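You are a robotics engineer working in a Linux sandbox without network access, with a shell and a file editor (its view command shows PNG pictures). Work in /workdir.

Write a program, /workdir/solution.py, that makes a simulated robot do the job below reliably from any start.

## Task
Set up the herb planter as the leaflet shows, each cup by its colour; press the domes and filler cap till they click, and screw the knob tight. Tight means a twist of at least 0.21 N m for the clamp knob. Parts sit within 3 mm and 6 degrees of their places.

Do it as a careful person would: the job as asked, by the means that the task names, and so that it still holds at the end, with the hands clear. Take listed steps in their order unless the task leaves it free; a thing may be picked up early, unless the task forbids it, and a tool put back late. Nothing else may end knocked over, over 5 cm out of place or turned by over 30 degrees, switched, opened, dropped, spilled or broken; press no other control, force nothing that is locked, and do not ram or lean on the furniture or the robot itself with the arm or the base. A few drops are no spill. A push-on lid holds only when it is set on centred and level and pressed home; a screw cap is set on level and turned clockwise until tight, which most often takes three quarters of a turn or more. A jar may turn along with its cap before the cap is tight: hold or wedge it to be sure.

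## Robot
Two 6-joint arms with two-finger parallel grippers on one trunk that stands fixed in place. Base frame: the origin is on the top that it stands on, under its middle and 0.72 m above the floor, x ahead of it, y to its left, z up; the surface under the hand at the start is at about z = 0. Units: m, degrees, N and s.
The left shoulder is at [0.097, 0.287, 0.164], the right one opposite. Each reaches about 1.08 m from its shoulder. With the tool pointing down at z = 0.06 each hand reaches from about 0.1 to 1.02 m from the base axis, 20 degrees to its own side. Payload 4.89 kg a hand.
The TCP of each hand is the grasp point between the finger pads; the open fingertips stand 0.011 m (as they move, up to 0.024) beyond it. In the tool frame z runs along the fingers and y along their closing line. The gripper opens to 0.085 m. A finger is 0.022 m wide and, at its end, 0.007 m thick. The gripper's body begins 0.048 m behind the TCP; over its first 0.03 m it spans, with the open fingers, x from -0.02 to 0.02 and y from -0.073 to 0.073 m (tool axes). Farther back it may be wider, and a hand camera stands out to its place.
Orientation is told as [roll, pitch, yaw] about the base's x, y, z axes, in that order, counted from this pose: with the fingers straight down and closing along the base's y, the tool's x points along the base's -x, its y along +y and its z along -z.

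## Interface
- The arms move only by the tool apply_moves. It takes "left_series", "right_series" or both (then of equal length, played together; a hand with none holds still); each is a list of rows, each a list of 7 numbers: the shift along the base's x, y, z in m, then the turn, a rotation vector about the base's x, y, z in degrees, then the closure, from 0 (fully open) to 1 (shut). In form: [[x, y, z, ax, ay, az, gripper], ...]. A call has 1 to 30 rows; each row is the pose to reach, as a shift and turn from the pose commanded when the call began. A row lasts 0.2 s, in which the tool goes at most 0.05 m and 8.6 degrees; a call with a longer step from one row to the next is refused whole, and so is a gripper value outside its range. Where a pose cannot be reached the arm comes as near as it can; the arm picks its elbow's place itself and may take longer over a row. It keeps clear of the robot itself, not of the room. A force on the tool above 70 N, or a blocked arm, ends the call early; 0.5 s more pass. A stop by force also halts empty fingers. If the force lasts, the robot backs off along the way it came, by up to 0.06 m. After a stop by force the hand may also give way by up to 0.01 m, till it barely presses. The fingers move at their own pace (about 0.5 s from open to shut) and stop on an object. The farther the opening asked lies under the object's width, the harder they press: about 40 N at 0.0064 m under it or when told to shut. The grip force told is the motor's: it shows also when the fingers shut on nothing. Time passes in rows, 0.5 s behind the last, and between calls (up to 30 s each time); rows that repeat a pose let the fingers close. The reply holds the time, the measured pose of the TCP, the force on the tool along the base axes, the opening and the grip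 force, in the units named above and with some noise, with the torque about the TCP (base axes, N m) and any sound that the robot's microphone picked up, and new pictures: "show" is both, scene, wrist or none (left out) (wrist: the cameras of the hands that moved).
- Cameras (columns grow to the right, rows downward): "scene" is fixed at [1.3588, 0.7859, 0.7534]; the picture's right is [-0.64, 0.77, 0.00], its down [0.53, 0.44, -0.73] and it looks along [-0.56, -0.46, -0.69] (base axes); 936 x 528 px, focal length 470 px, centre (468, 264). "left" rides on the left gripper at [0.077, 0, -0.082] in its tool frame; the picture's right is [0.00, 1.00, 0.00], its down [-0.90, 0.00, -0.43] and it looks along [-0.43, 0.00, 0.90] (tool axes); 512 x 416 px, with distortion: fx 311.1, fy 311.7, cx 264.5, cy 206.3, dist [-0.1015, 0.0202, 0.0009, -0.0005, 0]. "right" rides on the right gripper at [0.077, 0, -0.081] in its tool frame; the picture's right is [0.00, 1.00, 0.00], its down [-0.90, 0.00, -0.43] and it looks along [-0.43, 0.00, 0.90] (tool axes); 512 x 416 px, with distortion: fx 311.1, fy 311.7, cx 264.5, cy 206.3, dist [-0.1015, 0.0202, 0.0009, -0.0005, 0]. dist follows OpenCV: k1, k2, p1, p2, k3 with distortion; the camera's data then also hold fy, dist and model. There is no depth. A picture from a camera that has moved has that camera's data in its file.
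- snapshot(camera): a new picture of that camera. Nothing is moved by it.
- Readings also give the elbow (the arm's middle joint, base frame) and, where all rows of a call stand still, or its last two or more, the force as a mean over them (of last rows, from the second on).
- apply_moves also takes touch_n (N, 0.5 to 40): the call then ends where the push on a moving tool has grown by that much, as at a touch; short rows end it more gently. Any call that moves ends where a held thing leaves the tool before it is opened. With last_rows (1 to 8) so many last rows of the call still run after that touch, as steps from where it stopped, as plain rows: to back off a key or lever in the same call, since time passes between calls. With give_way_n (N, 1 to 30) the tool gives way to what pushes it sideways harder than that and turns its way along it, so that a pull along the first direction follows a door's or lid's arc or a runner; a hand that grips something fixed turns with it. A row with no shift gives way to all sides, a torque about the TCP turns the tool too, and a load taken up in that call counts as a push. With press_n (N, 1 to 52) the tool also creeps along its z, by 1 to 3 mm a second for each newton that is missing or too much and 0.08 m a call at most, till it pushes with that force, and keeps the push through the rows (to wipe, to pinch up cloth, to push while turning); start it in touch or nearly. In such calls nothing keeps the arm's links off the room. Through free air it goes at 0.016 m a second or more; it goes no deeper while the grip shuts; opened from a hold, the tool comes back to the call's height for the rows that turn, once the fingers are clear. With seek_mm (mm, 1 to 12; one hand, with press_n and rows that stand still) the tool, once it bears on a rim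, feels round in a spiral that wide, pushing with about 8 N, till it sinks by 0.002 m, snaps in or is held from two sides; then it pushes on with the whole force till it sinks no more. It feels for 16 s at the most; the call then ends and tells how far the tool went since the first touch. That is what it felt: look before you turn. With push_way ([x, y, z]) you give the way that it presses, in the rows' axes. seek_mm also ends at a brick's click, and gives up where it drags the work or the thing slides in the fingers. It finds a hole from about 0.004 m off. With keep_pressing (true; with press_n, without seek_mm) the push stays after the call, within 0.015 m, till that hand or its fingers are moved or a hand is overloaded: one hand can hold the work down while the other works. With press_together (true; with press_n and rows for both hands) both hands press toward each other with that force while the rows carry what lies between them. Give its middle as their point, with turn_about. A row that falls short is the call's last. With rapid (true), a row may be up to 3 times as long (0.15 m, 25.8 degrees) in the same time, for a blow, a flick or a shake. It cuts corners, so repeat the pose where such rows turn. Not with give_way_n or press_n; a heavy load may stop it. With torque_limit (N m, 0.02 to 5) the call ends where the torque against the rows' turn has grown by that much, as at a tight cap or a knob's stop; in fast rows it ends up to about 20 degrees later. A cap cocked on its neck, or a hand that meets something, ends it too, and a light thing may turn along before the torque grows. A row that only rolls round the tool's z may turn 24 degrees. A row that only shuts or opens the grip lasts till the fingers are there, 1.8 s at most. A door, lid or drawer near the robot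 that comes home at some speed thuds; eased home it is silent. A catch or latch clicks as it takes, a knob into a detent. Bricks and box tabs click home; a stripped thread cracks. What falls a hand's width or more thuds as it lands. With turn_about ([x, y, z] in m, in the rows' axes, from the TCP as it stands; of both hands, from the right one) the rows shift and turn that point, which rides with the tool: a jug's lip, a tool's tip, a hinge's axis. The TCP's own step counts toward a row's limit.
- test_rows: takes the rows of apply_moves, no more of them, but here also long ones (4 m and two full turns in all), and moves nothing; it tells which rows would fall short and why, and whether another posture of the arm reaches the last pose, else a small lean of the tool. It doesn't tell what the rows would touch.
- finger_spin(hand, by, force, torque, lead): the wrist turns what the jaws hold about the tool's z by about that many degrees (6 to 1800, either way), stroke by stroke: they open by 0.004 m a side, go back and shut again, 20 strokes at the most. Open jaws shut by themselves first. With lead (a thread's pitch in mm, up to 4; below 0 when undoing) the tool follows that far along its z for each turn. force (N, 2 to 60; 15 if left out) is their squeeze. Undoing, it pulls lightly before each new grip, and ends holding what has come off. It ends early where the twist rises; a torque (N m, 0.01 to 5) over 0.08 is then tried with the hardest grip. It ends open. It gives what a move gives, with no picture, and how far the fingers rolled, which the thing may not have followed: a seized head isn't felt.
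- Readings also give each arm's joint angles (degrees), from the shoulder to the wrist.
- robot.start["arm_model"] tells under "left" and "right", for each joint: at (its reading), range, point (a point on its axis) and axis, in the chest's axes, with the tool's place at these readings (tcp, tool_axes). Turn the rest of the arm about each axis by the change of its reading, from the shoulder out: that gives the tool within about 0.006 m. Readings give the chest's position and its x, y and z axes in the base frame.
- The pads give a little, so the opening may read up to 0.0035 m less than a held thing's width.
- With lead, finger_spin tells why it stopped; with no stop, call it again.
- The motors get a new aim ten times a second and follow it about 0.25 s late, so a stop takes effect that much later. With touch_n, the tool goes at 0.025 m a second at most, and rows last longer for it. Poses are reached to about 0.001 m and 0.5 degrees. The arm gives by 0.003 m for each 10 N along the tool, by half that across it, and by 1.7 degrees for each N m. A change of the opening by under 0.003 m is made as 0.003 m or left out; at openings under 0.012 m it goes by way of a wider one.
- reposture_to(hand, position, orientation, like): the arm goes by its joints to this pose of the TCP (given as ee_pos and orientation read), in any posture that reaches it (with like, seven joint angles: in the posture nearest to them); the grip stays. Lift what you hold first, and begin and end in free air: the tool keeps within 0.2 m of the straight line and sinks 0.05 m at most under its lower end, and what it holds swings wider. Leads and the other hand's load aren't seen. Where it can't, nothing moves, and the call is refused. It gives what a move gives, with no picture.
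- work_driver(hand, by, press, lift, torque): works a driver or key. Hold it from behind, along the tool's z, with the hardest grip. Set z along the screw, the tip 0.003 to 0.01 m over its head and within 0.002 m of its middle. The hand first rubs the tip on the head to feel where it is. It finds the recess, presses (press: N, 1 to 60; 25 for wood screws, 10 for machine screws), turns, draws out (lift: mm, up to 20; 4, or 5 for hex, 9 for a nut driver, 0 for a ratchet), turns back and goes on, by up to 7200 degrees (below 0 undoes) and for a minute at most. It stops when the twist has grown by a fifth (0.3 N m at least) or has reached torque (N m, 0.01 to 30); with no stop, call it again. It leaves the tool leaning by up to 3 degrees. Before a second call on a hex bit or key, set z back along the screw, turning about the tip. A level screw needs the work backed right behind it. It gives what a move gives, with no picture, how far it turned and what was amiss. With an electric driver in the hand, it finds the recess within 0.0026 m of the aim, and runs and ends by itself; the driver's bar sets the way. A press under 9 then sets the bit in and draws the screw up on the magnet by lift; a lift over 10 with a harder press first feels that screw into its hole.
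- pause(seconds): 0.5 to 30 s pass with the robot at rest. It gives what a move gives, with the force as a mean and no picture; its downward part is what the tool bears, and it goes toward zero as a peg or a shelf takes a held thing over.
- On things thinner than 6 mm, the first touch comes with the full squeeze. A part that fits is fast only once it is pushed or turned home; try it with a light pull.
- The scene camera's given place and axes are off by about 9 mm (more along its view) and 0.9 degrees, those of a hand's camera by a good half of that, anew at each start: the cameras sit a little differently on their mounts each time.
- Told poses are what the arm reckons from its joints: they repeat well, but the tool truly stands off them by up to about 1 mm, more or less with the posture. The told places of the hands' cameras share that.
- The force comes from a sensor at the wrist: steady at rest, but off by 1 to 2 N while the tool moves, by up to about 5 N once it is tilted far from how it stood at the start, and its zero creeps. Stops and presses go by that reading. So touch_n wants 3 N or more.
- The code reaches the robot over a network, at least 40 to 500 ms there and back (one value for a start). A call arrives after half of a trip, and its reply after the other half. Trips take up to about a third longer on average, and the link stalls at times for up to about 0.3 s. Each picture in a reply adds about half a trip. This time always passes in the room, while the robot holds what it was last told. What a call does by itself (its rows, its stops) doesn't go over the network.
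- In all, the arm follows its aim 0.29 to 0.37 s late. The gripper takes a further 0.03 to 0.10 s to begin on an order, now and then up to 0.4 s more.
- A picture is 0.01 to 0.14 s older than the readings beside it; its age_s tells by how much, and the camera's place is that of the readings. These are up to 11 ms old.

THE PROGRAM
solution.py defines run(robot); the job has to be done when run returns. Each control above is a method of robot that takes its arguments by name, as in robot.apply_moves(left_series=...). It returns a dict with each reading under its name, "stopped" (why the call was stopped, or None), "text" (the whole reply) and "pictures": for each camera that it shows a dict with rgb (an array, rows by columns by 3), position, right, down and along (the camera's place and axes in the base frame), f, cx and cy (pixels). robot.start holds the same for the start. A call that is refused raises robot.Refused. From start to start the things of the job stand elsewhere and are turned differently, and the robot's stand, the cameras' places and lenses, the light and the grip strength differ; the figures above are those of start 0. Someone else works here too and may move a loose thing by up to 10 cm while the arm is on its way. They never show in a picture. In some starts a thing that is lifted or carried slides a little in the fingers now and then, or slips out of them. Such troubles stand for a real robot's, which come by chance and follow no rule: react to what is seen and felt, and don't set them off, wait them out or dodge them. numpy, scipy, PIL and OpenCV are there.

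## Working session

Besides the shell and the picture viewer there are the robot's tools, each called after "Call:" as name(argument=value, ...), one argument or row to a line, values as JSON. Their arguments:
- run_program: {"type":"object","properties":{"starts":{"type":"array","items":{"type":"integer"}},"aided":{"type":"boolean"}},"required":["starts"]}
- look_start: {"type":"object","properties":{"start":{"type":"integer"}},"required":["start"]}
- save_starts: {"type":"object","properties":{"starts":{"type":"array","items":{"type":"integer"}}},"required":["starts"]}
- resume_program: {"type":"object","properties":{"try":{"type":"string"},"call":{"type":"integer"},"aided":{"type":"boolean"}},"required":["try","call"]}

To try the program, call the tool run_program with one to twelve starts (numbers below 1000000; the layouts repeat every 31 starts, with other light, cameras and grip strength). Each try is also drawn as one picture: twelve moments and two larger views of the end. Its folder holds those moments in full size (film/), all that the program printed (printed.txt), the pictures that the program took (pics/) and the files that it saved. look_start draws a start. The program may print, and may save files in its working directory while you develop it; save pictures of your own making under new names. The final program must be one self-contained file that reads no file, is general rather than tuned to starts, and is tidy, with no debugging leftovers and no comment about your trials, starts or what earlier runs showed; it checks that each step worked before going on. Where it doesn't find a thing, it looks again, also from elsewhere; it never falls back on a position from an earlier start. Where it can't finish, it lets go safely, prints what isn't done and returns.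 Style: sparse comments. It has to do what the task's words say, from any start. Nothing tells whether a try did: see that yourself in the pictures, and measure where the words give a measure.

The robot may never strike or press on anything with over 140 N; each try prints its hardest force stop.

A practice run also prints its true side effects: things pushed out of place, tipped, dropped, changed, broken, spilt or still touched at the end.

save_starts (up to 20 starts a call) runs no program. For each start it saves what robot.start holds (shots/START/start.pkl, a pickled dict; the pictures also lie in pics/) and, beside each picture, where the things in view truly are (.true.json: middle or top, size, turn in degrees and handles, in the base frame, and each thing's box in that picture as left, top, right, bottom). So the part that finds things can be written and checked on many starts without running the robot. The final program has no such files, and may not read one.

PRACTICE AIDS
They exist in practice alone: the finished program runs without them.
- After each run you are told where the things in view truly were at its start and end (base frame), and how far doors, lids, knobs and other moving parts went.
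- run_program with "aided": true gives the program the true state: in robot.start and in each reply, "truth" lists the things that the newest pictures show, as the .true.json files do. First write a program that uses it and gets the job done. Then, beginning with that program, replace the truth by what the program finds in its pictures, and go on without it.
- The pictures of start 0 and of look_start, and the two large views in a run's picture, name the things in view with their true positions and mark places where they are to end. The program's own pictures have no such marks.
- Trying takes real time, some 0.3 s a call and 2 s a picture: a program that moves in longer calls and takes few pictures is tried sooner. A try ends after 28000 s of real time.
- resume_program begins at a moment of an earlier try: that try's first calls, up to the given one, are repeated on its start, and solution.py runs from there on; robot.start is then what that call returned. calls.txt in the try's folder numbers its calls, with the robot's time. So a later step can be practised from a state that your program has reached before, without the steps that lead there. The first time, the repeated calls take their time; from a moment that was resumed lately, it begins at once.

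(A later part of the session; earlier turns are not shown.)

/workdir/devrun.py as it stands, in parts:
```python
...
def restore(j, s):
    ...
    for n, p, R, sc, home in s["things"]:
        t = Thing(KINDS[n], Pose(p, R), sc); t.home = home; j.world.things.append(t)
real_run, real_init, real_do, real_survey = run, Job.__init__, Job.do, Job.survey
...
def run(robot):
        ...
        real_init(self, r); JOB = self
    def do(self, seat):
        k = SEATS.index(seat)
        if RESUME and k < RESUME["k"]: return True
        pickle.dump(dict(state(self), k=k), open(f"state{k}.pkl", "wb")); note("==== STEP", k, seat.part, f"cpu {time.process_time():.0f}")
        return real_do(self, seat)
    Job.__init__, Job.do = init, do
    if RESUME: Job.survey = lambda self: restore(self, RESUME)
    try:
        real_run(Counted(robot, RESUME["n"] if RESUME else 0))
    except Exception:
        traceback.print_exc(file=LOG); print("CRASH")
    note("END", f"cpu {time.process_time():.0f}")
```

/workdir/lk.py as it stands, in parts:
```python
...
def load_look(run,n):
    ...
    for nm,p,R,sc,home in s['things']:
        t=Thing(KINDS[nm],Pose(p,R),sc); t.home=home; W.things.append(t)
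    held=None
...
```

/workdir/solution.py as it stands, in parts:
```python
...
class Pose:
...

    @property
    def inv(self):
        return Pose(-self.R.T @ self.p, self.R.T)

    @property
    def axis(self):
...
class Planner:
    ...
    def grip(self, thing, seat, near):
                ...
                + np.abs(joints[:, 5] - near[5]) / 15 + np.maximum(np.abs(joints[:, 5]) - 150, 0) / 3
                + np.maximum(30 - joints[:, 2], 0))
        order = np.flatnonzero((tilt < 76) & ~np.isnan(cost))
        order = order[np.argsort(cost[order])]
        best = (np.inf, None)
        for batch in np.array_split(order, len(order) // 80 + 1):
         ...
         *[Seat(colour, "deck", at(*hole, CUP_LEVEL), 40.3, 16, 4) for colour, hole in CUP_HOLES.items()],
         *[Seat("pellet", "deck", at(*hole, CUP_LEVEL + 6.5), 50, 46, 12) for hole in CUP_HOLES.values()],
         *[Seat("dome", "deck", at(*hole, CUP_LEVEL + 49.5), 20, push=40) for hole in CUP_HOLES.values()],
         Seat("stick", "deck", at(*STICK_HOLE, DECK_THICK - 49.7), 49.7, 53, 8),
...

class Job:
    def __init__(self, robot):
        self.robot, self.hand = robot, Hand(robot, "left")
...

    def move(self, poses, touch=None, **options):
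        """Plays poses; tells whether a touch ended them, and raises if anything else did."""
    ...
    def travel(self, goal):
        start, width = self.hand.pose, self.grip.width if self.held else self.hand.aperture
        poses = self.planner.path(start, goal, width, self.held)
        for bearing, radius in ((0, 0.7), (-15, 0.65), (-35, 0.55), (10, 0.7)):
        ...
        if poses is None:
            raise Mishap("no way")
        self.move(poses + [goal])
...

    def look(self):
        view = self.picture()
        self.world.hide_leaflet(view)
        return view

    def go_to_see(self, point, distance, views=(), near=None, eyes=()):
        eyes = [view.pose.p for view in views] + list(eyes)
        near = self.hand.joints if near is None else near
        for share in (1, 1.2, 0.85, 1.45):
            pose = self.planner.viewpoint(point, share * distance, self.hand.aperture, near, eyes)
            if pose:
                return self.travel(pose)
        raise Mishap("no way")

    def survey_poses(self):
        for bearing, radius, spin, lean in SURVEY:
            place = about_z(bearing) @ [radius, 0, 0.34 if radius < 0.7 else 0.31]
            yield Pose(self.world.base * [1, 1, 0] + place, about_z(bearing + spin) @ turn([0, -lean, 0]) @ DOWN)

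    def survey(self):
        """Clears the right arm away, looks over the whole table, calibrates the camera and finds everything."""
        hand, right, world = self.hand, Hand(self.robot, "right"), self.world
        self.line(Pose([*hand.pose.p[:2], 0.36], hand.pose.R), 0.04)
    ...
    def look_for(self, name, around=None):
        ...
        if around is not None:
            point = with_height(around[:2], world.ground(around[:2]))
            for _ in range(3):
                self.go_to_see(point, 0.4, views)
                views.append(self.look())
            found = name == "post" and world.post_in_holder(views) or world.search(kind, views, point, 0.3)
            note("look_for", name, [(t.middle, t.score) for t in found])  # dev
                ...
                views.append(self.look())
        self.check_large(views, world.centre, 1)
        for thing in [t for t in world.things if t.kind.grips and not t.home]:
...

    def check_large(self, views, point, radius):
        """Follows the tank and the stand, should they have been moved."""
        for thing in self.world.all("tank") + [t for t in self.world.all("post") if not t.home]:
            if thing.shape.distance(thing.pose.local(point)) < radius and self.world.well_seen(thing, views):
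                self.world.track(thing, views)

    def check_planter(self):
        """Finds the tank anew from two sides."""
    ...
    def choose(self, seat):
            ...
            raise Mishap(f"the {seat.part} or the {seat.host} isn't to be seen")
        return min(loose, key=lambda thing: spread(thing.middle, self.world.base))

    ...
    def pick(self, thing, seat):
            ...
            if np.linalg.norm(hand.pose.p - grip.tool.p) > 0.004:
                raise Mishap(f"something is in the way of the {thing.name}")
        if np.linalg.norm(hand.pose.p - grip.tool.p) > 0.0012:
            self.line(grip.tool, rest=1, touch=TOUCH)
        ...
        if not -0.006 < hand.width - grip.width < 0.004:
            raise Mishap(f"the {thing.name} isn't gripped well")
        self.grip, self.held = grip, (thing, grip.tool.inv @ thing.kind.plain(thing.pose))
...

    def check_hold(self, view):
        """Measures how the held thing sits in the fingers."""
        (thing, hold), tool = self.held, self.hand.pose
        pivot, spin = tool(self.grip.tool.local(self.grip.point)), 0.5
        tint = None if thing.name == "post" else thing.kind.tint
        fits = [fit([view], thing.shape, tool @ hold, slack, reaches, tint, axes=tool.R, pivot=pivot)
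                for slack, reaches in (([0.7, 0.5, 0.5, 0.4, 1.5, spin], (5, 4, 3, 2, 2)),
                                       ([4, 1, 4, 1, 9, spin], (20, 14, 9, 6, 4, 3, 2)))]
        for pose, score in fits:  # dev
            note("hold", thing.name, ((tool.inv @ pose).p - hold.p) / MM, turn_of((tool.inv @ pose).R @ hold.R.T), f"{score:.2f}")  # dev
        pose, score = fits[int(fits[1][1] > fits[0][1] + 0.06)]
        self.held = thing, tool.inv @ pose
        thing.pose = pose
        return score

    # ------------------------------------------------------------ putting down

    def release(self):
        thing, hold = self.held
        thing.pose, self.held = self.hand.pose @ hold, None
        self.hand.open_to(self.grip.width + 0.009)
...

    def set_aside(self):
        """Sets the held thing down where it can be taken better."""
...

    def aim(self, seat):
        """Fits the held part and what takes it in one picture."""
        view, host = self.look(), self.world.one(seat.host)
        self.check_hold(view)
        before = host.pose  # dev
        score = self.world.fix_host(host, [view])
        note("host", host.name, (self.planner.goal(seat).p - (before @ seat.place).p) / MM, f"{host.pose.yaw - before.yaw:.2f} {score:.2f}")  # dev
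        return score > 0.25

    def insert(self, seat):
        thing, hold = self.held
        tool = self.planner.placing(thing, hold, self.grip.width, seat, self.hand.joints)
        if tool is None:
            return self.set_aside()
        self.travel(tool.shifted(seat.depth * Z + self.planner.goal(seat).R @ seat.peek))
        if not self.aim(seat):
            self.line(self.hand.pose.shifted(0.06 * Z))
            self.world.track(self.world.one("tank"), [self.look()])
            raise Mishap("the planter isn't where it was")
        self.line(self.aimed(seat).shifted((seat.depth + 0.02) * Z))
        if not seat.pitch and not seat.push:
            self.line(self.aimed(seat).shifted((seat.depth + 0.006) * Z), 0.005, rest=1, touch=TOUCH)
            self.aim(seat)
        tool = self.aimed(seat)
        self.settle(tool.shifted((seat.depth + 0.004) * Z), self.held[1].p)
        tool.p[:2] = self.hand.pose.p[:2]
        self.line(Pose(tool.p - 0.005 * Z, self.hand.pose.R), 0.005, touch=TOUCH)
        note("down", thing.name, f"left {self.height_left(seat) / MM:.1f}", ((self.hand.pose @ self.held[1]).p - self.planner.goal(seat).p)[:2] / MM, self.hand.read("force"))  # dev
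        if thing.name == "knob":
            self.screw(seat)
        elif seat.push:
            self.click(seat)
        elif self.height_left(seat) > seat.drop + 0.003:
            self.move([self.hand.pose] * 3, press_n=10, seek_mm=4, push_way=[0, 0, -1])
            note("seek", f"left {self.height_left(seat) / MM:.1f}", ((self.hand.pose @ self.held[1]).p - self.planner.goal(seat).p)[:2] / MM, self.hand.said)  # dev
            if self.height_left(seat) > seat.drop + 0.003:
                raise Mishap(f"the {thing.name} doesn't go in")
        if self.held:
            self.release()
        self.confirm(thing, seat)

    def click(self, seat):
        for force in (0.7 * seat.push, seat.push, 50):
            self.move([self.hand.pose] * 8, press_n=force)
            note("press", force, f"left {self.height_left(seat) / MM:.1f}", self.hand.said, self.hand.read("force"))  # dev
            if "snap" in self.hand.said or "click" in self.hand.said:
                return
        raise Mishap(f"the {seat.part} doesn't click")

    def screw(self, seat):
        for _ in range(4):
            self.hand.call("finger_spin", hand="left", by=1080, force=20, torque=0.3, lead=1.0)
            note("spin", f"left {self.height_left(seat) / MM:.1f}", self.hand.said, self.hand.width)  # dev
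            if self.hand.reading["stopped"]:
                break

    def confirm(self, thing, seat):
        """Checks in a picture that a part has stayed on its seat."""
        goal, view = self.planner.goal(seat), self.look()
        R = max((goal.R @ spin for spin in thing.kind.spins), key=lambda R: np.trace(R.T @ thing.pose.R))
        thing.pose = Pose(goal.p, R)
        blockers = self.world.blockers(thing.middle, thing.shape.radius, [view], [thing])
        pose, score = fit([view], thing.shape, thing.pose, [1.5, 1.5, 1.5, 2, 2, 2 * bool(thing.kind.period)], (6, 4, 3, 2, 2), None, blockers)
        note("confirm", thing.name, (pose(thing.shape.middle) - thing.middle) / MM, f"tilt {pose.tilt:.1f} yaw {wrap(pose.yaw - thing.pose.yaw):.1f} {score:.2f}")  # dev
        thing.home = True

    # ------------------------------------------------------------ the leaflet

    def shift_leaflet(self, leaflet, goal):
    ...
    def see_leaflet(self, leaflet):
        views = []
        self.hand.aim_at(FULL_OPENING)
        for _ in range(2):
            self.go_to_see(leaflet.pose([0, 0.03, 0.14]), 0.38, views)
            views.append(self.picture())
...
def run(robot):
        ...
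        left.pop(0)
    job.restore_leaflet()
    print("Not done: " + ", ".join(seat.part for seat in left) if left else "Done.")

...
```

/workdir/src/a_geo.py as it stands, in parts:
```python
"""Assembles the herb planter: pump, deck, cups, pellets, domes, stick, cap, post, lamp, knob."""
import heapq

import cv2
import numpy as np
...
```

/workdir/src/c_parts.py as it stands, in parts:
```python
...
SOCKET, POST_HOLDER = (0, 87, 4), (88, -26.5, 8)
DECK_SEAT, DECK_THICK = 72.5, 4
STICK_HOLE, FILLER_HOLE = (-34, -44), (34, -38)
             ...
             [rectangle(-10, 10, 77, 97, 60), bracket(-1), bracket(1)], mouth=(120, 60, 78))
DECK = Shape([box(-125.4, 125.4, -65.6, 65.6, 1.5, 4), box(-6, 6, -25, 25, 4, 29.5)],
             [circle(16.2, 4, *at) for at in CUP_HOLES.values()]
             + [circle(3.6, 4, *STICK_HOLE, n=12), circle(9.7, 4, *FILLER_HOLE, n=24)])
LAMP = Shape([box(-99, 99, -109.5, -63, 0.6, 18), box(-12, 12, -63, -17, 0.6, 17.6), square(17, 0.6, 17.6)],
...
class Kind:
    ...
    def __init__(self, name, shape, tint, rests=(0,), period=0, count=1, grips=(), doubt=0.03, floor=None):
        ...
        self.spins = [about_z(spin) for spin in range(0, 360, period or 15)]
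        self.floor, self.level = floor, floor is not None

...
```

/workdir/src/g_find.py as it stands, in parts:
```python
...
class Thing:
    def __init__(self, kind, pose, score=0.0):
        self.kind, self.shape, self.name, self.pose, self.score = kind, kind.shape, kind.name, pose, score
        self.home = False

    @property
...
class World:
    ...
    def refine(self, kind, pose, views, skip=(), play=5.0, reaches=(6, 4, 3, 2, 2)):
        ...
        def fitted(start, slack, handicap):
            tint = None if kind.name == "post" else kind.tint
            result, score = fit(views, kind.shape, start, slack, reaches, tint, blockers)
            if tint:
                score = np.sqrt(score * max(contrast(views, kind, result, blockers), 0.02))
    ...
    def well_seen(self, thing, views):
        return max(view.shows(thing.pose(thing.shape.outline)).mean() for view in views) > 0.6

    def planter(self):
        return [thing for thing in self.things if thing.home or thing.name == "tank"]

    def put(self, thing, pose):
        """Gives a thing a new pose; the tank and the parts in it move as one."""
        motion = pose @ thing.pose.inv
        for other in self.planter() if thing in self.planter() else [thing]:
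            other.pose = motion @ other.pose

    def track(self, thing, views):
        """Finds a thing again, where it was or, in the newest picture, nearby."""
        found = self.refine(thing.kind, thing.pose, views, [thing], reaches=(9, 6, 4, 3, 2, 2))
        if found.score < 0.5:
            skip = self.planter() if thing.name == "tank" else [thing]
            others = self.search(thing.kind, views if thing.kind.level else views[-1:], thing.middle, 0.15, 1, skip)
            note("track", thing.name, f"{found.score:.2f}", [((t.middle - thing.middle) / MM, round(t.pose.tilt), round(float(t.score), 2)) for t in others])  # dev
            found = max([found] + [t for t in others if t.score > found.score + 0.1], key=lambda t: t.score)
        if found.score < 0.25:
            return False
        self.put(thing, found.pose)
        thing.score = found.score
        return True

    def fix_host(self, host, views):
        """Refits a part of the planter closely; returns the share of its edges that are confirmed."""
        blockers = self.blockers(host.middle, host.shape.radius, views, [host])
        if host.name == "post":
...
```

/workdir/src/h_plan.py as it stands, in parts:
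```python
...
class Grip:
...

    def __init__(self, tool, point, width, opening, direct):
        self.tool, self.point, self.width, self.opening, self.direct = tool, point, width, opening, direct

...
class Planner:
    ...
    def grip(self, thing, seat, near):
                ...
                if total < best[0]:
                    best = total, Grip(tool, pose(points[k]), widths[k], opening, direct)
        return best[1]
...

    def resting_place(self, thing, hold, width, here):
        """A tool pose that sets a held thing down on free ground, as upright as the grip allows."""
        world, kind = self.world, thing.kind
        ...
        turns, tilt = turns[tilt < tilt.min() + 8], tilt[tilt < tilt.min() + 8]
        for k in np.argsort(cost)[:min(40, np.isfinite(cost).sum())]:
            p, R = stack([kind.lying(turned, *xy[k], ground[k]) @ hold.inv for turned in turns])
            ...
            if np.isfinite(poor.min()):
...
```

```bash
cd /workdir && sed -i 's/DECK_SEAT, DECK_THICK = 72.5, 4/DECK_SEAT, DECK_THICK = 72, 4/' src/c_parts.py && cat > v/t.py <<'E'
exec(open('/workdir/lk.py').read().split("if __name__")[0])
groups=[];ims=[]
for run in ('011_start26','011_start22','011_start13'):
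  for n in looks(run):
    try: v,W,T,held=load_look(run,n)
    except Exception as e: continue
    d=W.one('deck')
    if d and not (held and held[0] is d) and not any(t.home for t in W.things if t.shape is CUP) and v.shows(d.pose(d.shape.outline)).mean()>.6 and np.linalg.norm(v.pose.p-d.pose.p)<.36:
        if d.home: d.pose.p[2]=.072
        bl=W.blockers(d.middle,d.shape.radius,[v],[d])
        pose,sc=fit([v],DECK,d.pose,[2,2,2,1,1,1],(9,6,4,3,2,2),'white',bl)
        if held: v.cover(held[0].shape.silhouette(v,held[0].pose),3)
        if sc>.5 and len(groups)<14 and (not d.home or n%3==0): groups.append([[v],pose,[2,2,2,1,1,1]]); print(run,n,d.home,round(sc,2))
def make(d):
    return Shape([box(-d['L'],d['L'],-d['W'],d['W'],d['z0'],4), rounded(-d['hx'],d['hx'],-d['hy'],d['hy'],-2,d['hz'],d['hr'])],
             [circle(d['r'],4,*at) for at in CUP_HOLES.values()]+[circle(d['sr'],4,d['sx'],d['sy'],n=12),circle(d['fr'],4,d['fx'],d['fy'],n=24)],step=1.5)
d=dict(L=125.4,W=65.6,z0=1.5,hx=6,hy=25,hz=29.5,hr=2.5,r=16.2,sr=3.6,sx=-34,sy=-44,fr=9.7,fx=34,fy=-38)
d=fit_dims(groups,make,d,[k for k in d if k not in('z0',)],verbose=False); print({k:round(float(v),2) for k,v in d.items()})
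g=groups[1]; a=ortho(g[0][0],g[1],4,(-60,60),(-70,40),.15); g=groups[-1]; b=ortho(g[0][0],g[1],4,(-60,60),(-70,40),.15)
cv2.imwrite('v/m.png',np.hstack([a,b]))
E
python v/t.py
```

```text
011_start26 52 False 0.87
011_start26 54 False 0.77
011_start26 70 False 0.65
011_start22 50 False 0.83
011_start22 52 False 0.79
011_start22 66 False 0.75
011_start22 78 True 0.78
011_start22 81 True 0.79
011_start22 117 True 0.66
011_start22 147 True 0.62
011_start13 50 False 0.76
011_start13 52 False 0.72
011_start13 67 False 0.7
011_start13 84 True 0.73
{'L': 125.13, 'W': 65.12, 'z0': 1.5, 'hx': 6.1, 'hy': 28.54, 'hz': 26.5, 'hr': 0.77, 'r': 16.77, 'sr': 4.17, 'sx': -34.03, 'sy': -44.01, 'fr': 10.53, 'fx': 33.93, 'fy': -37.96}
```

View /workdir/v/m.png

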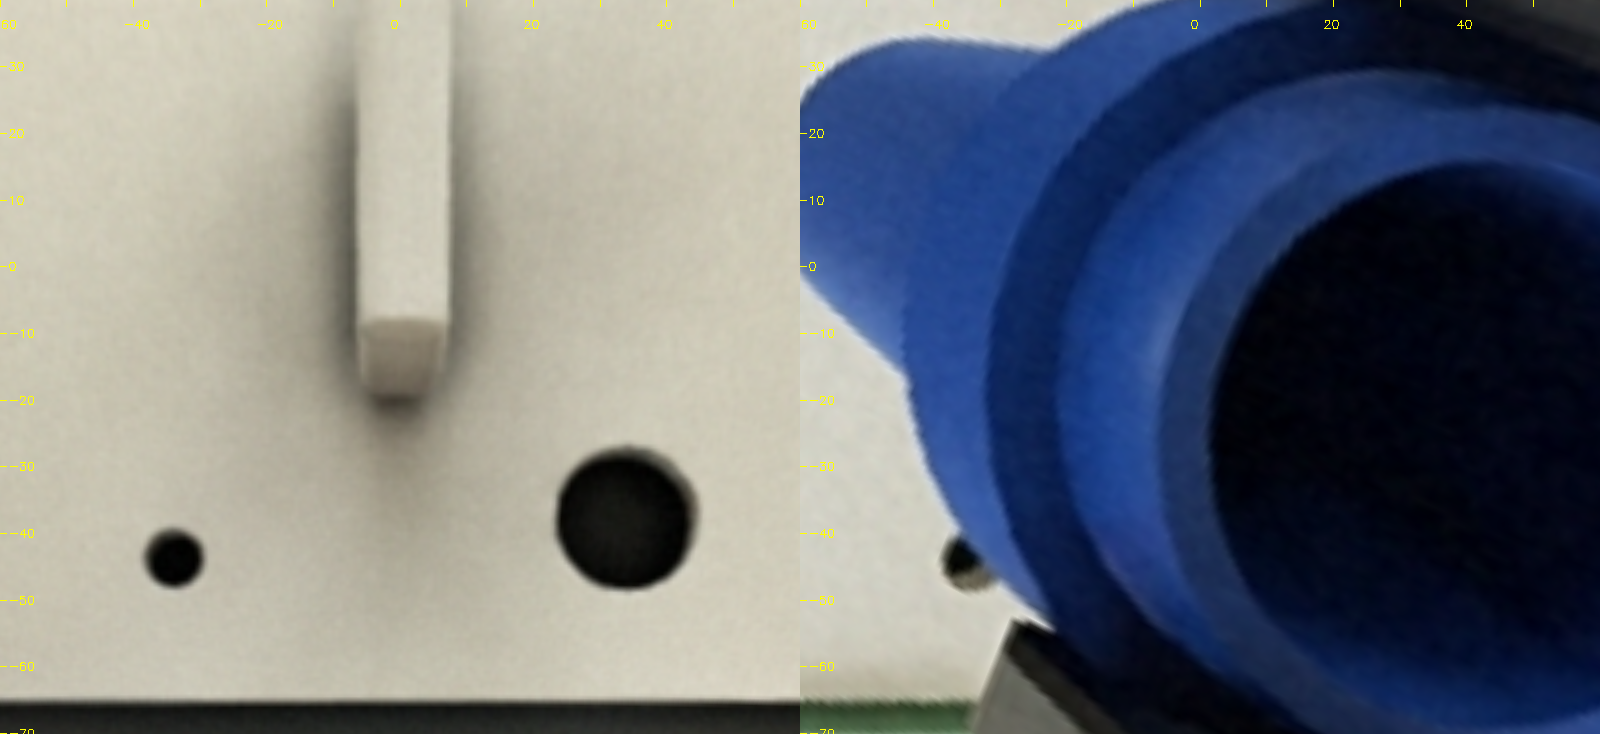

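```bash
cd /workdir && python - <<'E'
s=open('v/t.py').read()
s=s.replace("hx=6,hy=25,hz=29.5,hr=2.5,r=16.2,sr=3.6","hx=6,hy=20,hz=30,hr=1.5,r=16.8,sr=4.2").replace("fr=9.7","fr=10.5")
s=s[:s.index("g=groups[1]")]+"sh=Shape([make(d).solids[1]],step=2); mont('v/m.png',[draw(g[0][0],[(sh,g[1])],size=330) for g in groups[:12]],4,1)\n"
open('v/t.py','w').write(s)
E
python v/t.py | tail -1
```

```text
{'L': 125.13, 'W': 65.12, 'z0': 1.5, 'hx': 6.14, 'hy': 20.33, 'hz': 28.56, 'hr': 2.68, 'r': 16.78, 'sr': 4.17, 'sx': -34.02, 'sy': -44.0, 'fr': 10.53, 'fx': 33.94, 'fy': -37.96}
```

View /workdir/v/m.png

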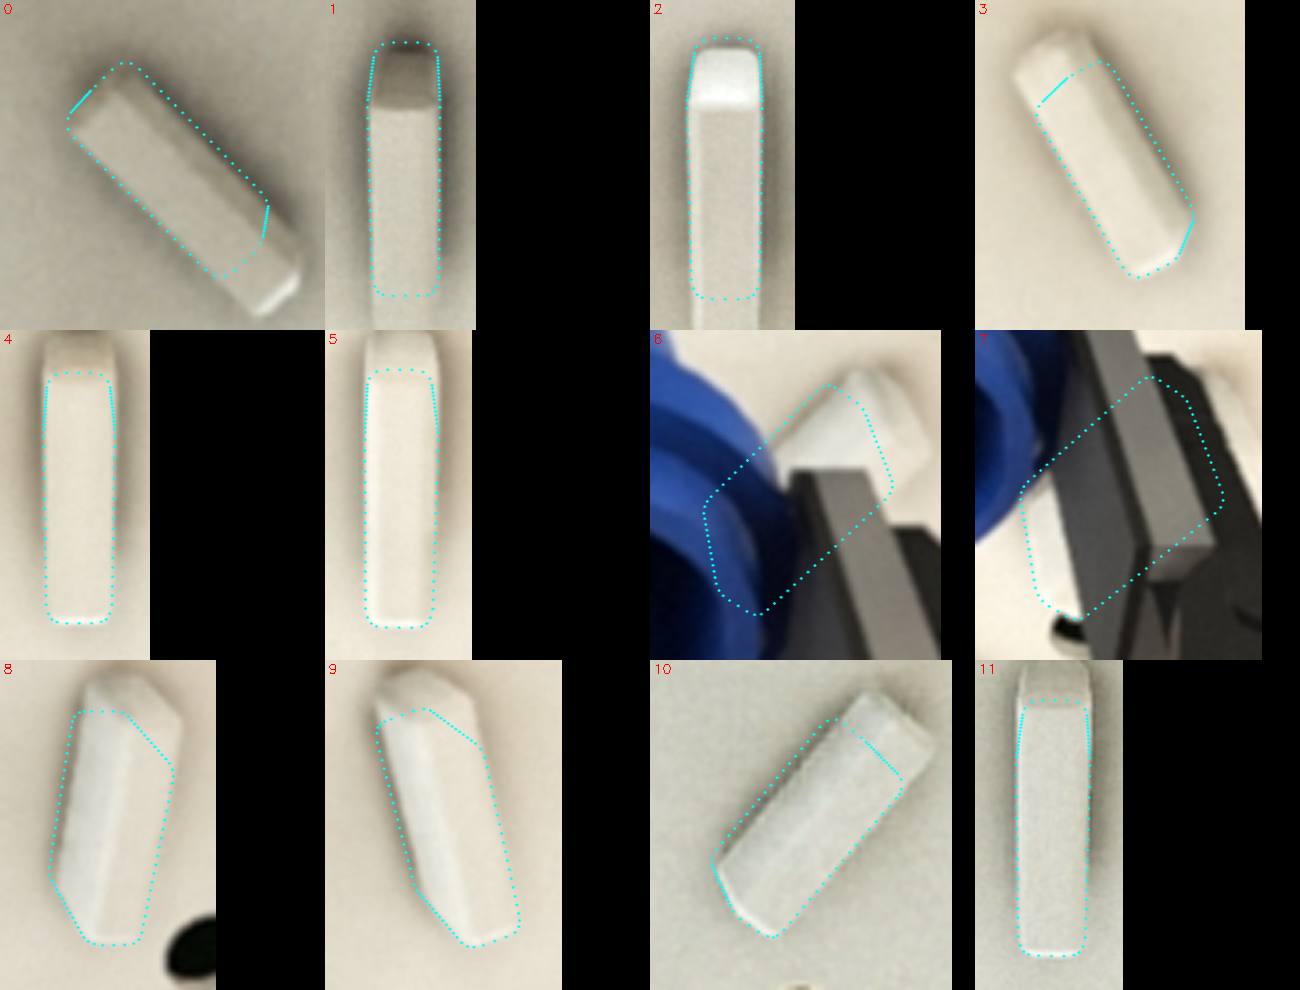

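```bash
cd /workdir && sed -i "s/-d\['hy'\],d\['hy'\]/-d['hy'],d['hy2']/; s/hx=6,hy=20,/hx=6,hy=20,hy2=30,/" v/t.py && python v/t.py | tail -1; cat runs/011_start22/calls.txt | sed -n '44,50p;60,66p' | cut -c1-260; grep -h "MISHAP\|down\|seek\|confirm" runs/011_start22/printed.txt runs/011_start13/printed.txt | cut -c1-150 | grep -v "isn't where" | head -40
```

```text
{'L': 125.13, 'W': 65.13, 'z0': 1.5, 'hx': 6.09, 'hy': 20.14, 'hy2': 30.21, 'hz': 28.98, 'hr': 2.83, 'r': 16.78, 'sr': 4.17, 'sx': -34.02, 'sy': -44.02, 'fr': 10.52, 'fx': 33.94, 'fy': -37.96}
44 97.0 s apply_moves
45 99.0 s apply_moves
46 100.3 s apply_moves
47 102.3 s apply_moves
48 102.6 s snapshot
49 106.4 s apply_moves
50 106.8 s snapshot
60 127.3 s apply_moves
61 127.6 s snapshot
62 129.2 s apply_moves
63 131.2 s apply_moves
64 132.6 s apply_moves
65 134.5 s apply_moves
66 134.8 s snapshot
45 99s down pump left 1.9 [0.6 0.6] [-0.6  1.2  0.7]
48 102s confirm pump [ 1.1 -0.4  0.7] tilt 0.2 yaw -0.1 0.68
63 131s down deck left -1.7 [ 0.2 -0.1] [-0.4  1.5 -0.5]
66 134s confirm deck [-0.   0.2 -0.1] tilt 0.0 yaw 0.1 0.51
170 310s down blue left -1.1 [0.2 0.2] [-0.4  1.   0.2]
173 313s confirm blue [-0.   0.4 -0.5] tilt 0.2 yaw -0.0 0.78
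45 102s down pump left 3.0 [ 0.6 -0.4] [0.3 0.2 0.9]
48 106s confirm pump [-0.5  0.6  0.6] tilt 0.5 yaw -0.0 0.63
64 139s down deck left -1.1 [ 0.5 -0.3] [-0.3 -0.2 -1.5]
67 142s confirm deck [ 0.1  0.2 -0.1] tilt 0.1 yaw 0.0 0.55
```

```bash
cd /workdir && cat > sub.py <<'E'
def sub(f,a,b,n=1):
    f={'a':'src/a_geo.py','b':'src/b_shape.py','c':'src/c_parts.py','d':'src/d_fit.py','e':'src/e_arm.py','f':'src/f_see.py','g':'src/g_find.py','h':'src/h_plan.py','i':'src/i_job.py'}.get(f,f)
    s=open(f).read(); assert s.count(a)>=1,(f,a); assert n==0 or s.count(a)==1,('many',f,a); open(f,'w').write(s.replace(a,b))
def swap(f,name,new):
    """replace the def `name` (method or function) by the text new"""
    import re
    f={'a':'src/a_geo.py','b':'src/b_shape.py','c':'src/c_parts.py','d':'src/d_fit.py','e':'src/e_arm.py','f':'src/f_see.py','g':'src/g_find.py','h':'src/h_plan.py','i':'src/i_job.py'}.get(f,f)
    L=open(f).read().split('\n'); idx=[i for i,l in enumerate(L) if re.match(r'( {4})?def '+name+r'\(',l)]; assert len(idx)==1,(name,idx)
    i=idx[0]; ind=len(L[i])-len(L[i].lstrip()); j=i+1
    while j<len(L) and (not L[j].strip() or len(L[j])-len(L[j].lstrip())>ind): j+=1
    while not L[j-1].strip(): j-=1
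    new=new.strip('\n').split('\n') if new.strip() else []
    if not new:
        while j<len(L) and not L[j].strip(): j+=1
    open(f,'w').write('\n'.join(L[:i]+new+L[j:]))
E
python - <<'E'
from sub import *
sub('c','''DECK = Shape([box(-125.4, 125.4, -65.6, 65.6, 1.5, 4), box(-6, 6, -25, 25, 4, 29.5)],
             [circle(16.2, 4, *at) for at in CUP_HOLES.values()]
             + [circle(3.6, 4, *STICK_HOLE, n=12), circle(9.7, 4, *FILLER_HOLE, n=24)])''','''DECK = Shape([box(-125.2, 125.2, -65.2, 65.2, 1.5, 4), box(-6, 6, -20, 30, 4, 28.3)],
             [circle(16.8, 4, *at) for at in CUP_HOLES.values()]
             + [circle(4.2, 4, *STICK_HOLE, n=16), circle(10.5, 4, *FILLER_HOLE, n=24)])''')
sub('g','''        self.home = False
''','''        self.home, self.failures = False, 0
''')
swap('g','planter','''
    def planter(self):
        return [thing for thing in self.things if thing.home or thing.name == "tank"]

    def anchor(self):
        """The part by which the planter is followed."""
        return next((thing for thing in self.things if thing.kind is SEATED_DECK), self.one("tank"))
''')
swap('g','track','''
    def track(self, thing, views):
        """Finds a thing again, where it was or, in the newest picture, nearby."""
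        found = self.refine(thing.kind, thing.pose, views, [thing], reaches=(9, 6, 4, 3, 2, 2))
        if found.score < 0.5:
            skip = self.planter() if thing in self.planter() else [thing]
            others = self.search(thing.kind, views if thing.kind.level else views[-1:], thing.middle, 0.15, 1, skip)
            note("track", thing.name, f"{found.score:.2f}", [((t.middle - thing.middle) / MM, round(t.pose.tilt), round(float(t.score), 2)) for t in others])  # dev
            found = next((t for t in others if t.score > max(found.score + 0.1, 0.38)), found)
        if found.score < 0.25:
            return False
        if thing.kind is SEATED_DECK and abs(wrap(found.pose.yaw - thing.pose.yaw)) > 90:
            found.pose = found.pose @ Pose(R=about_z(180))
        self.put(thing, found.pose)
        thing.score = found.score
        return True
''')
swap('g','fix_host','''
    def refit(self, thing, views, slack, reaches=(6, 4, 3, 2, 2), pivot=None):
        """Fits a part of the planter about its known pose; returns the pose and how well the pictures confirm it."""
        blockers = self.blockers(thing.middle, thing.shape.radius, views, [thing])
        return fit(views, thing.shape, thing.pose, slack, reaches, thing.kind.edge_tint, blockers, pivot=pivot)

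    def fix_host(self, host, views):
        """Refits the planter, and then the part of it that takes the next one; tells whether it is there."""
        anchor = self.anchor()
        pose, score = self.refit(anchor, views, [2, 2, 0.05, 0, 0, 1], (9, 6, 4, 3, 2, 2))
        note("anchor", (pose.p - anchor.pose.p) / MM, f"{wrap(pose.yaw - anchor.pose.yaw):.2f} {score:.2f}")  # dev
        if score > 0.3:
            self.put(anchor, pose)
        if host.name in ("tank", "deck"):
            return score > 0.3
        slack = [0.4, 0.4, 0.2, 1, 1, 2] if host.name == "post" else [1, 1, 0.1, 0, 0, 0]
        pose, own = self.refit(host, views, slack, (7, 5, 3, 2, 2), host.pose([0, 0, 0.03]))
        note("host", host.name, (pose([0, 0, host.shape.size]) - host.pose([0, 0, host.shape.size])) / MM, f"{wrap(pose.yaw - host.pose.yaw):.2f} {own:.2f}")  # dev
        if own > 0.3:
            host.pose = pose
        return score > 0.3 or own > 0.45
''')
sub('g','''            tint = None if kind.name == "post" else kind.tint
            result, score = fit(views, kind.shape, start, slack, reaches, tint, blockers)
            if tint:''','''            result, score = fit(views, kind.shape, start, slack, reaches, kind.edge_tint, blockers)
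            if kind.edge_tint:''')
sub('c','''        self.floor, self.level = floor, floor is not None''','''        self.floor, self.level, self.edge_tint = floor, floor is not None, None if tint == "metal" else tint''')
sub('g','''        return max(view.shows(thing.pose(thing.shape.outline)).mean() for view in views) > 0.6''','''        return max(view.shows(thing.pose(thing.shape.outline)).mean() for view in views) > 0.6''')

# planner
sub('h','''    def resting_place(self, thing, hold, width, here):
        """A tool pose that sets a held thing down on free ground, as upright as the grip allows."""''','''    def resting_places(self, thing, hold, width, here):
        """Tool poses that set a held thing down on free ground, as upright as the grip allows."""''')
sub('h','''        for k in np.argsort(cost)[:min(40, np.isfinite(cost).sum())]:
            p, R''','''        while np.isfinite(cost.min()):
            k = cost.argmin()
            cost[spread(xy, xy[k]) < 0.04] = np.inf
            p, R''')
sub('h','''            if np.isfinite(poor.min()):
                return Pose(p[poor.argmin()], R[poor.argmin()])
        return None
''','''            if np.isfinite(poor.min()):
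                yield Pose(p[poor.argmin()], R[poor.argmin()])

    def resting_place(self, thing, hold, width, here, seat):
        """Of the nearest resting places, one where the thing can be taken best for its seat."""
        kept, options = thing.pose, []
        for tool in itertools.islice(self.resting_places(thing, hold, width, here), 12):
            thing.pose = tool @ hold
            grip = self.grip(thing, seat, self.arm.inverse(tool.p, tool.R)[0])
            options.append((grip.cost + 3 * len(options) if grip else np.inf, len(options), tool))
            if min(options)[0] < 3 * len(options) + (20 if thing.pose.tilt < 30 else 150):
                break
        thing.pose = kept
        note("resting", [round(float(o[0])) if o[0] < 1e9 else None for o in options])  # dev
        return min(options)[2] if options else None
''')
sub('a','import heapq\n','import heapq\nimport itertools\n')
sub('h','''    def __init__(self, tool, point, width, opening, direct):
        self.tool, self.point, self.width, self.opening, self.direct = tool, point, width, opening, direct''','''    def __init__(self, tool, point, width, opening, direct, cost):
        self.tool, self.point, self.width, self.opening = tool, point, width, opening
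        self.direct, self.cost = direct, cost''')
sub('h','widths[k], opening, direct)','widths[k], opening, direct, total)')
sub('h','''    def viewpoint(self, point, distance, width, near, eyes=()):''','''    def viewpoint(self, point, distance, width, near, eyes=(), held=None):''')
sub('h','''        room = self.room(p, R, width)
        cost = np.abs(self.arm''','''        room = self.room(p, R, width, held=held)
        cost = np.abs(self.arm''')
E
sed -n '/def resting_places/,/def resting_place(/p' src/h_plan.py | head -5
```

```text
    def resting_places(self, thing, hold, width, here):
        """Tool poses that set a held thing down on free ground, as upright as the grip allows."""
        world, kind = self.world, thing.kind
        xy = grid(world.centre, 0.5, 0.025).reshape(-1, 2)
        reach, size = spread(xy, self.arm.base[:2]), 0.03 + kind.shape.size / 2
```

```bash
cd /workdir && python - <<'E'
from sub import *
sub('i','''         *[Seat("pellet", "deck", at(*hole, CUP_LEVEL + 6.5), 50, 46, 12) for hole in CUP_HOLES.values()],
         *[Seat("dome", "deck", at(*hole, CUP_LEVEL + 49.5), 20, push=40) for hole in CUP_HOLES.values()],''','''         *[Seat("pellet", colour, at(0, 0, 6.5), 50, 46, 12) for colour in CUP_HOLES],
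         *[Seat("dome", colour, at(0, 0, 49.5), 20, push=40) for colour in CUP_HOLES],''')
swap('i','look','''
    def look(self):
        view = self.picture()
        self.world.hide_leaflet(view)
        if self.held:
            self.check_hold(view)
            view.cover(self.held[0].shape.silhouette(view, self.held[0].pose), 3)
        return view
''')
swap('i','go_to_see','''
    def go_to_see(self, point, distance, views=(), near=None, eyes=()):
        eyes = [view.pose.p for view in views] + list(eyes)
        near = self.hand.joints if near is None else near
        for share in (1, 1.2, 0.85, 1.45):
            pose = self.planner.viewpoint(point, share * distance, self.span, near, eyes, self.held)
            if pose:
                return self.travel(pose)
        raise NoWay()

    def look_round(self, point, distance, count):
        views = []
        for _ in range(count):
            self.go_to_see(point, distance, views)
            views.append(self.look())
        return views
''')
sub('i','''class Job:
''','''class NoWay(Mishap):
    """The arm finds no free way to do a step."""


class Job:
''')
sub('i','raise Mishap("no way")','raise NoWay()',0)
sub('i','''    def move(self, poses''','''    @property
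    def span(self):
        return self.grip.width if self.held else self.hand.aperture

    def move(self, poses''')
sub('i','''        start, width = self.hand.pose, self.grip.width if self.held else self.hand.aperture
''','''        start, width = self.hand.pose, self.span
''')
sub('i','''            point = with_height(around[:2], world.ground(around[:2]))
            for _ in range(3):
                self.go_to_see(point, 0.4, views)
                views.append(self.look())
''','''            point = with_height(around[:2], world.ground(around[:2]))
            views = self.look_round(point, 0.4, 3)
''')
swap('i','check_large','''
    def check_large(self, views, point, radius):
        """Follows the planter and the post, should they have been moved."""
        for thing in [self.world.anchor()] + [t for t in self.world.all("post") if not t.home]:
            if thing and thing.shape.distance(thing.pose.local(point)) < radius and self.world.well_seen(thing, views):
                self.world.track(thing, views)
''')
swap('i','check_planter','''
    def check_around(self, point):
        """Finds anew whatever lies about a place."""
        views = self.look_round(point, 0.36, 3)
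        self.check_large(views, point, 0.25)
        for thing in self.world.things:
            loose = thing.kind.grips and not thing.home and not (self.held and thing is self.held[0])
            if loose and spread(thing.middle, point) < 0.18 and self.world.well_seen(thing, views):
                self.world.track(thing, views)
''')
sub('i','''        return min(loose, key=lambda thing: spread(thing.middle, self.world.base))''','''        return min(loose, key=lambda thing: spread(thing.middle, self.world.base) + thing.failures)''')
sub('i','''                raise Mishap(f"something is in the way of the {thing.name}")
''','''                self.line(hover, 0.012)
                thing.missed.append(grip.tool.R)
                self.check_around(thing.middle)
                raise Mishap(f"something is in the way of the {thing.name}")
''')
sub('i','''            raise Mishap(f"the {thing.name} isn't gripped well")''','''            thing.missed.append(grip.tool.R)
            raise Mishap(f"the {thing.name} isn't gripped well")''')
sub('g','self.home, self.failures = False, 0','self.home, self.failures, self.missed = False, 0, []')
sub('h','''                + np.maximum(30 - joints[:, 2], 0))
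''','''                + np.maximum(30 - joints[:, 2], 0))
        for missed in thing.missed:
            cost += 15 * ((np.abs(R[:, :, 1] @ missed[:, 1]) > 0.9) & (R[:, :, 2] @ missed[:, 2] > 0.95))
''')
swap('i','check_hold','''
    def check_hold(self, view):
        """Measures how the held thing sits in the fingers, where it may have slid or swung."""
        (thing, hold), tool = self.held, self.hand.pose
        pivot, kind = tool(self.grip.tool.local(self.grip.point)), thing.kind

        def fitted(start, slack, reaches, handicap):
            pose, score = fit([view], thing.shape, start, slack, reaches, kind.edge_tint, axes=tool.R, pivot=pivot)
            if handicap < 0.1: note("hold", thing.name, ((tool.inv @ pose).p - hold.p) / MM, turn_of((tool.inv @ pose).R @ hold.R.T), f"{score:.2f} c{contrast([view], kind, pose, ()):.2f}")  # dev
            return Thing(kind, pose, score - handicap)

        loose = [4, 1, 4, 1, 9, 0.5], (20, 14, 9, 6, 4, 3, 2)
        fits = [fitted(tool @ hold, [0.7, 0.5, 0.5, 0.4, 1.5, 0.5], (5, 4, 3, 2, 2), 0), fitted(tool @ hold, *loose, 0.06)]
        if max(f.score for f in fits) < 0.35:
            fits += [fitted(Pose(pivot + slide * tool.axis, turn(swing * tool.R[:, 1])) @ Pose(-pivot) @ tool @ hold, *loose, 0.12)
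                     for swing in (0, 20, -20, 45, -45, 70, -70, 100, -100) for slide in (0, 0.01, -0.01)]
        thing.pose = max(fits, key=lambda f: f.score).pose
        self.held = thing, tool.inv @ thing.pose
        if len(fits) > 2: note("hold search", thing.name, (self.held[1].p - hold.p) / MM, turn_of(self.held[1].R @ hold.R.T), f"{max(f.score for f in fits):.2f}")  # dev
''')
swap('i','set_aside','''
    def set_aside(self, seat):
        """Sets the held thing down where it can be taken better."""
        thing, hold = self.held
        tool = self.planner.resting_place(thing, hold, self.grip.width, self.hand.pose, seat)
        if tool is None:
            raise NoWay()
        self.travel(tool.shifted(0.04 * Z))
        self.look()
        if angle_between(self.held[1].axis, hold.axis) > 12:
            raise Mishap(f"the {thing.name} has swung in the fingers")
        goal, here = tool @ hold, self.hand.pose
        R = align(thing.pose.axis, goal.axis) @ here.R
        tool = Pose(goal.p - R @ self.held[1].p, R)
        self.line(tool.shifted(0.03 * Z))
        self.line(tool.shifted(-0.012 * Z), 0.005, touch=TOUCH - 1)
        note("aside", thing.name, goal.p / MM, f"tilt {goal.tilt:.0f} tool {angle_between(tool.axis, -Z):.0f}", (self.hand.pose.p - tool.p) / MM)  # dev
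        self.release()
''')
swap('i','aim','''
    def aim(self, seat):
        """Fits the held part and what takes it in one picture; tells whether that is where it was."""
        thing, hold = self.held
        found = self.world.fix_host(self.world.one(seat.host), [self.look()])
        if angle_between(self.held[1].axis, hold.axis) > 8 or np.linalg.norm(self.held[1].p - hold.p) > 0.008:
            self.grip.direct = angle_between(self.held[1].axis, -Z) < seat.pitch + 10
            raise Mishap(f"the {thing.name} has slid in the fingers")
        return found
''')
swap('i','insert','''
    def insert(self, seat):
        thing, hold = self.held
        tool = self.planner.placing(thing, hold, self.grip.width, seat, self.hand.joints)
        if tool is None:
            return self.set_aside(seat)
        self.travel(tool.shifted(seat.depth * Z + self.planner.goal(seat).R @ seat.peek))
        if not self.aim(seat):
            self.back_off()
            self.world.track(self.world.anchor(), self.look_round(self.world.anchor().middle, 0.42, 2))
            raise Mishap("the planter isn't where it was")
        self.line(self.aimed(seat).shifted((seat.depth + 0.022) * Z))
        self.line(self.aimed(seat).shifted((seat.depth + 0.007) * Z), 0.005, rest=1, touch=TOUCH)
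        self.aim(seat)
        tool = self.aimed(seat)
        self.settle(tool.shifted((seat.depth + 0.004) * Z), self.held[1].p)
        tool.p[:2] = self.hand.pose.p[:2]
        self.line(Pose(tool.p - 0.005 * Z, self.hand.pose.R), 0.005, touch=TOUCH)
        note("down", thing.name, f"left {self.height_left(seat) / MM:.1f}", ((self.hand.pose @ self.held[1]).p - self.planner.goal(seat).p)[:2] / MM, self.hand.read("force"))  # dev
        if thing.name == "knob":
            self.screw(seat)
        elif seat.push:
            self.click(seat)
        elif self.height_left(seat) > seat.drop + 0.003:
            self.move([self.hand.pose] * 3, press_n=10, seek_mm=4, push_way=[0, 0, -1])
            note("seek", f"left {self.height_left(seat) / MM:.1f}", ((self.hand.pose @ self.held[1]).p - self.planner.goal(seat).p)[:2] / MM, self.hand.said)  # dev
            if self.height_left(seat) > seat.drop + 0.003:
                raise Mishap(f"the {thing.name} doesn't go in")
        self.release()
        self.confirm(thing, seat)
''')
swap('i','click','''
    def click(self, seat):
        for force in (0.7 * seat.push, seat.push, 50):
            self.move([self.hand.pose] * 8, press_n=force, push_way=[0, 0, -1])
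            note("press", force, f"left {self.height_left(seat) / MM:.1f}", self.hand.said, self.hand.read("force"))  # dev
            if "snap" in self.hand.said or "click" in self.hand.said:
                return
        raise Mishap(f"the {seat.part} doesn't click")
''')
swap('i','screw','''
    def screw(self, seat):
        for _ in range(4):
            self.hand.call("finger_spin", hand="left", by=1080, force=20, torque=0.3, lead=1.0)
            note("spin", f"left {self.height_left(seat) / MM:.1f}", self.hand.reading["stopped"], "|", self.hand.said, self.hand.width, [k for k in self.hand.reading if not k.startswith(("left", "right", "chest"))])  # dev
            if self.hand.reading["stopped"]:
                break
''')
swap('i','confirm','''
    def confirm(self, thing, seat):
        """Checks in a picture that a part has stayed on its seat."""
        goal, view = self.planner.goal(seat), self.look()
        R = max((goal.R @ spin for spin in thing.kind.spins), key=lambda R: np.trace(R.T @ thing.pose.R))
        thing.pose = Pose(goal.p, R)
        pose, score = self.world.refit(thing, [view], [1.5, 1.5, 1.5, 2, 2, 2 * bool(thing.kind.period)])
        note("confirm", thing.name, (pose(thing.shape.middle) - thing.middle) / MM, f"tilt {pose.tilt:.1f} yaw {wrap(pose.yaw - thing.pose.yaw):.1f} {score:.2f}")  # dev
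        thing.home = True
        if thing.name == "deck":
            thing.kind = SEATED_DECK
''')
swap('i','do','''
    def do(self, seat):
        """Brings one part home; tells whether that worked."""
        before, failures, thing = sum(thing.home for thing in self.world.things), 0, None
        for _ in range(10):
            try:
                if not self.held:
                    thing = self.choose(seat)
                    self.pick(thing, seat)
                if self.grip.direct and failures < 3:
                    self.insert(seat)
                else:
                    self.set_aside(seat)
                    failures = 0
            except Mishap as mishap:
                note("MISHAP", type(mishap).__name__, mishap)  # dev
                failures += bool(self.held)
                if thing:
                    thing.failures += 1
                try:
                    self.back_off()
                    if isinstance(mishap, NoWay) and not self.held:
                        self.make_way(seat)
                except Mishap as other:
                    note("MISHAP2", type(other).__name__, other)  # dev
            if sum(thing.home for thing in self.world.things) > before:
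                return True
        return False

    def finish(self, seat):
        """Lets go of anything that is still held, puts the leaflet back and lifts the hand clear."""
        for _ in range(3):
            try:
                if self.held:
                    self.set_aside(seat)
                self.restore_leaflet()
                return self.travel(Pose([*self.world.base[:2] + [0.45, -0.1], 0.38], DOWN))
            except Mishap as mishap:
                note("MISHAP3", type(mishap).__name__, mishap)  # dev
''')
sub('i','    job.restore_leaflet()\n','    job.finish(left and left[0])\n')
sub('i','''        views = []
        self.hand.aim_at(FULL_OPENING)
        for _ in range(2):
            self.go_to_see(leaflet.pose([0, 0.03, 0.14])''','''        views = []
        self.hand.aim_at(FULL_OPENING)
        for _ in range(2):
            self.go_to_see(leaflet.pose([0, 0.03, 0.14])''')
sub('devrun.py','t = Thing(KINDS[n], Pose(p, R), sc)','t = Thing(SEATED_DECK if n == "deck" and home else KINDS[n], Pose(p, R), sc)')
sub('lk.py','t=Thing(KINDS[nm],Pose(p,R),sc)',"t=Thing(SEATED_DECK if nm=='deck' and home else KINDS[nm],Pose(p,R),sc)")
E
./build.sh devrun.py && python -c "
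import ast;ast.parse(open('/workdir/solution.py').read())" && python -m pyflakes solution.py 2>/dev/null | head
```

```text
(no output)
```

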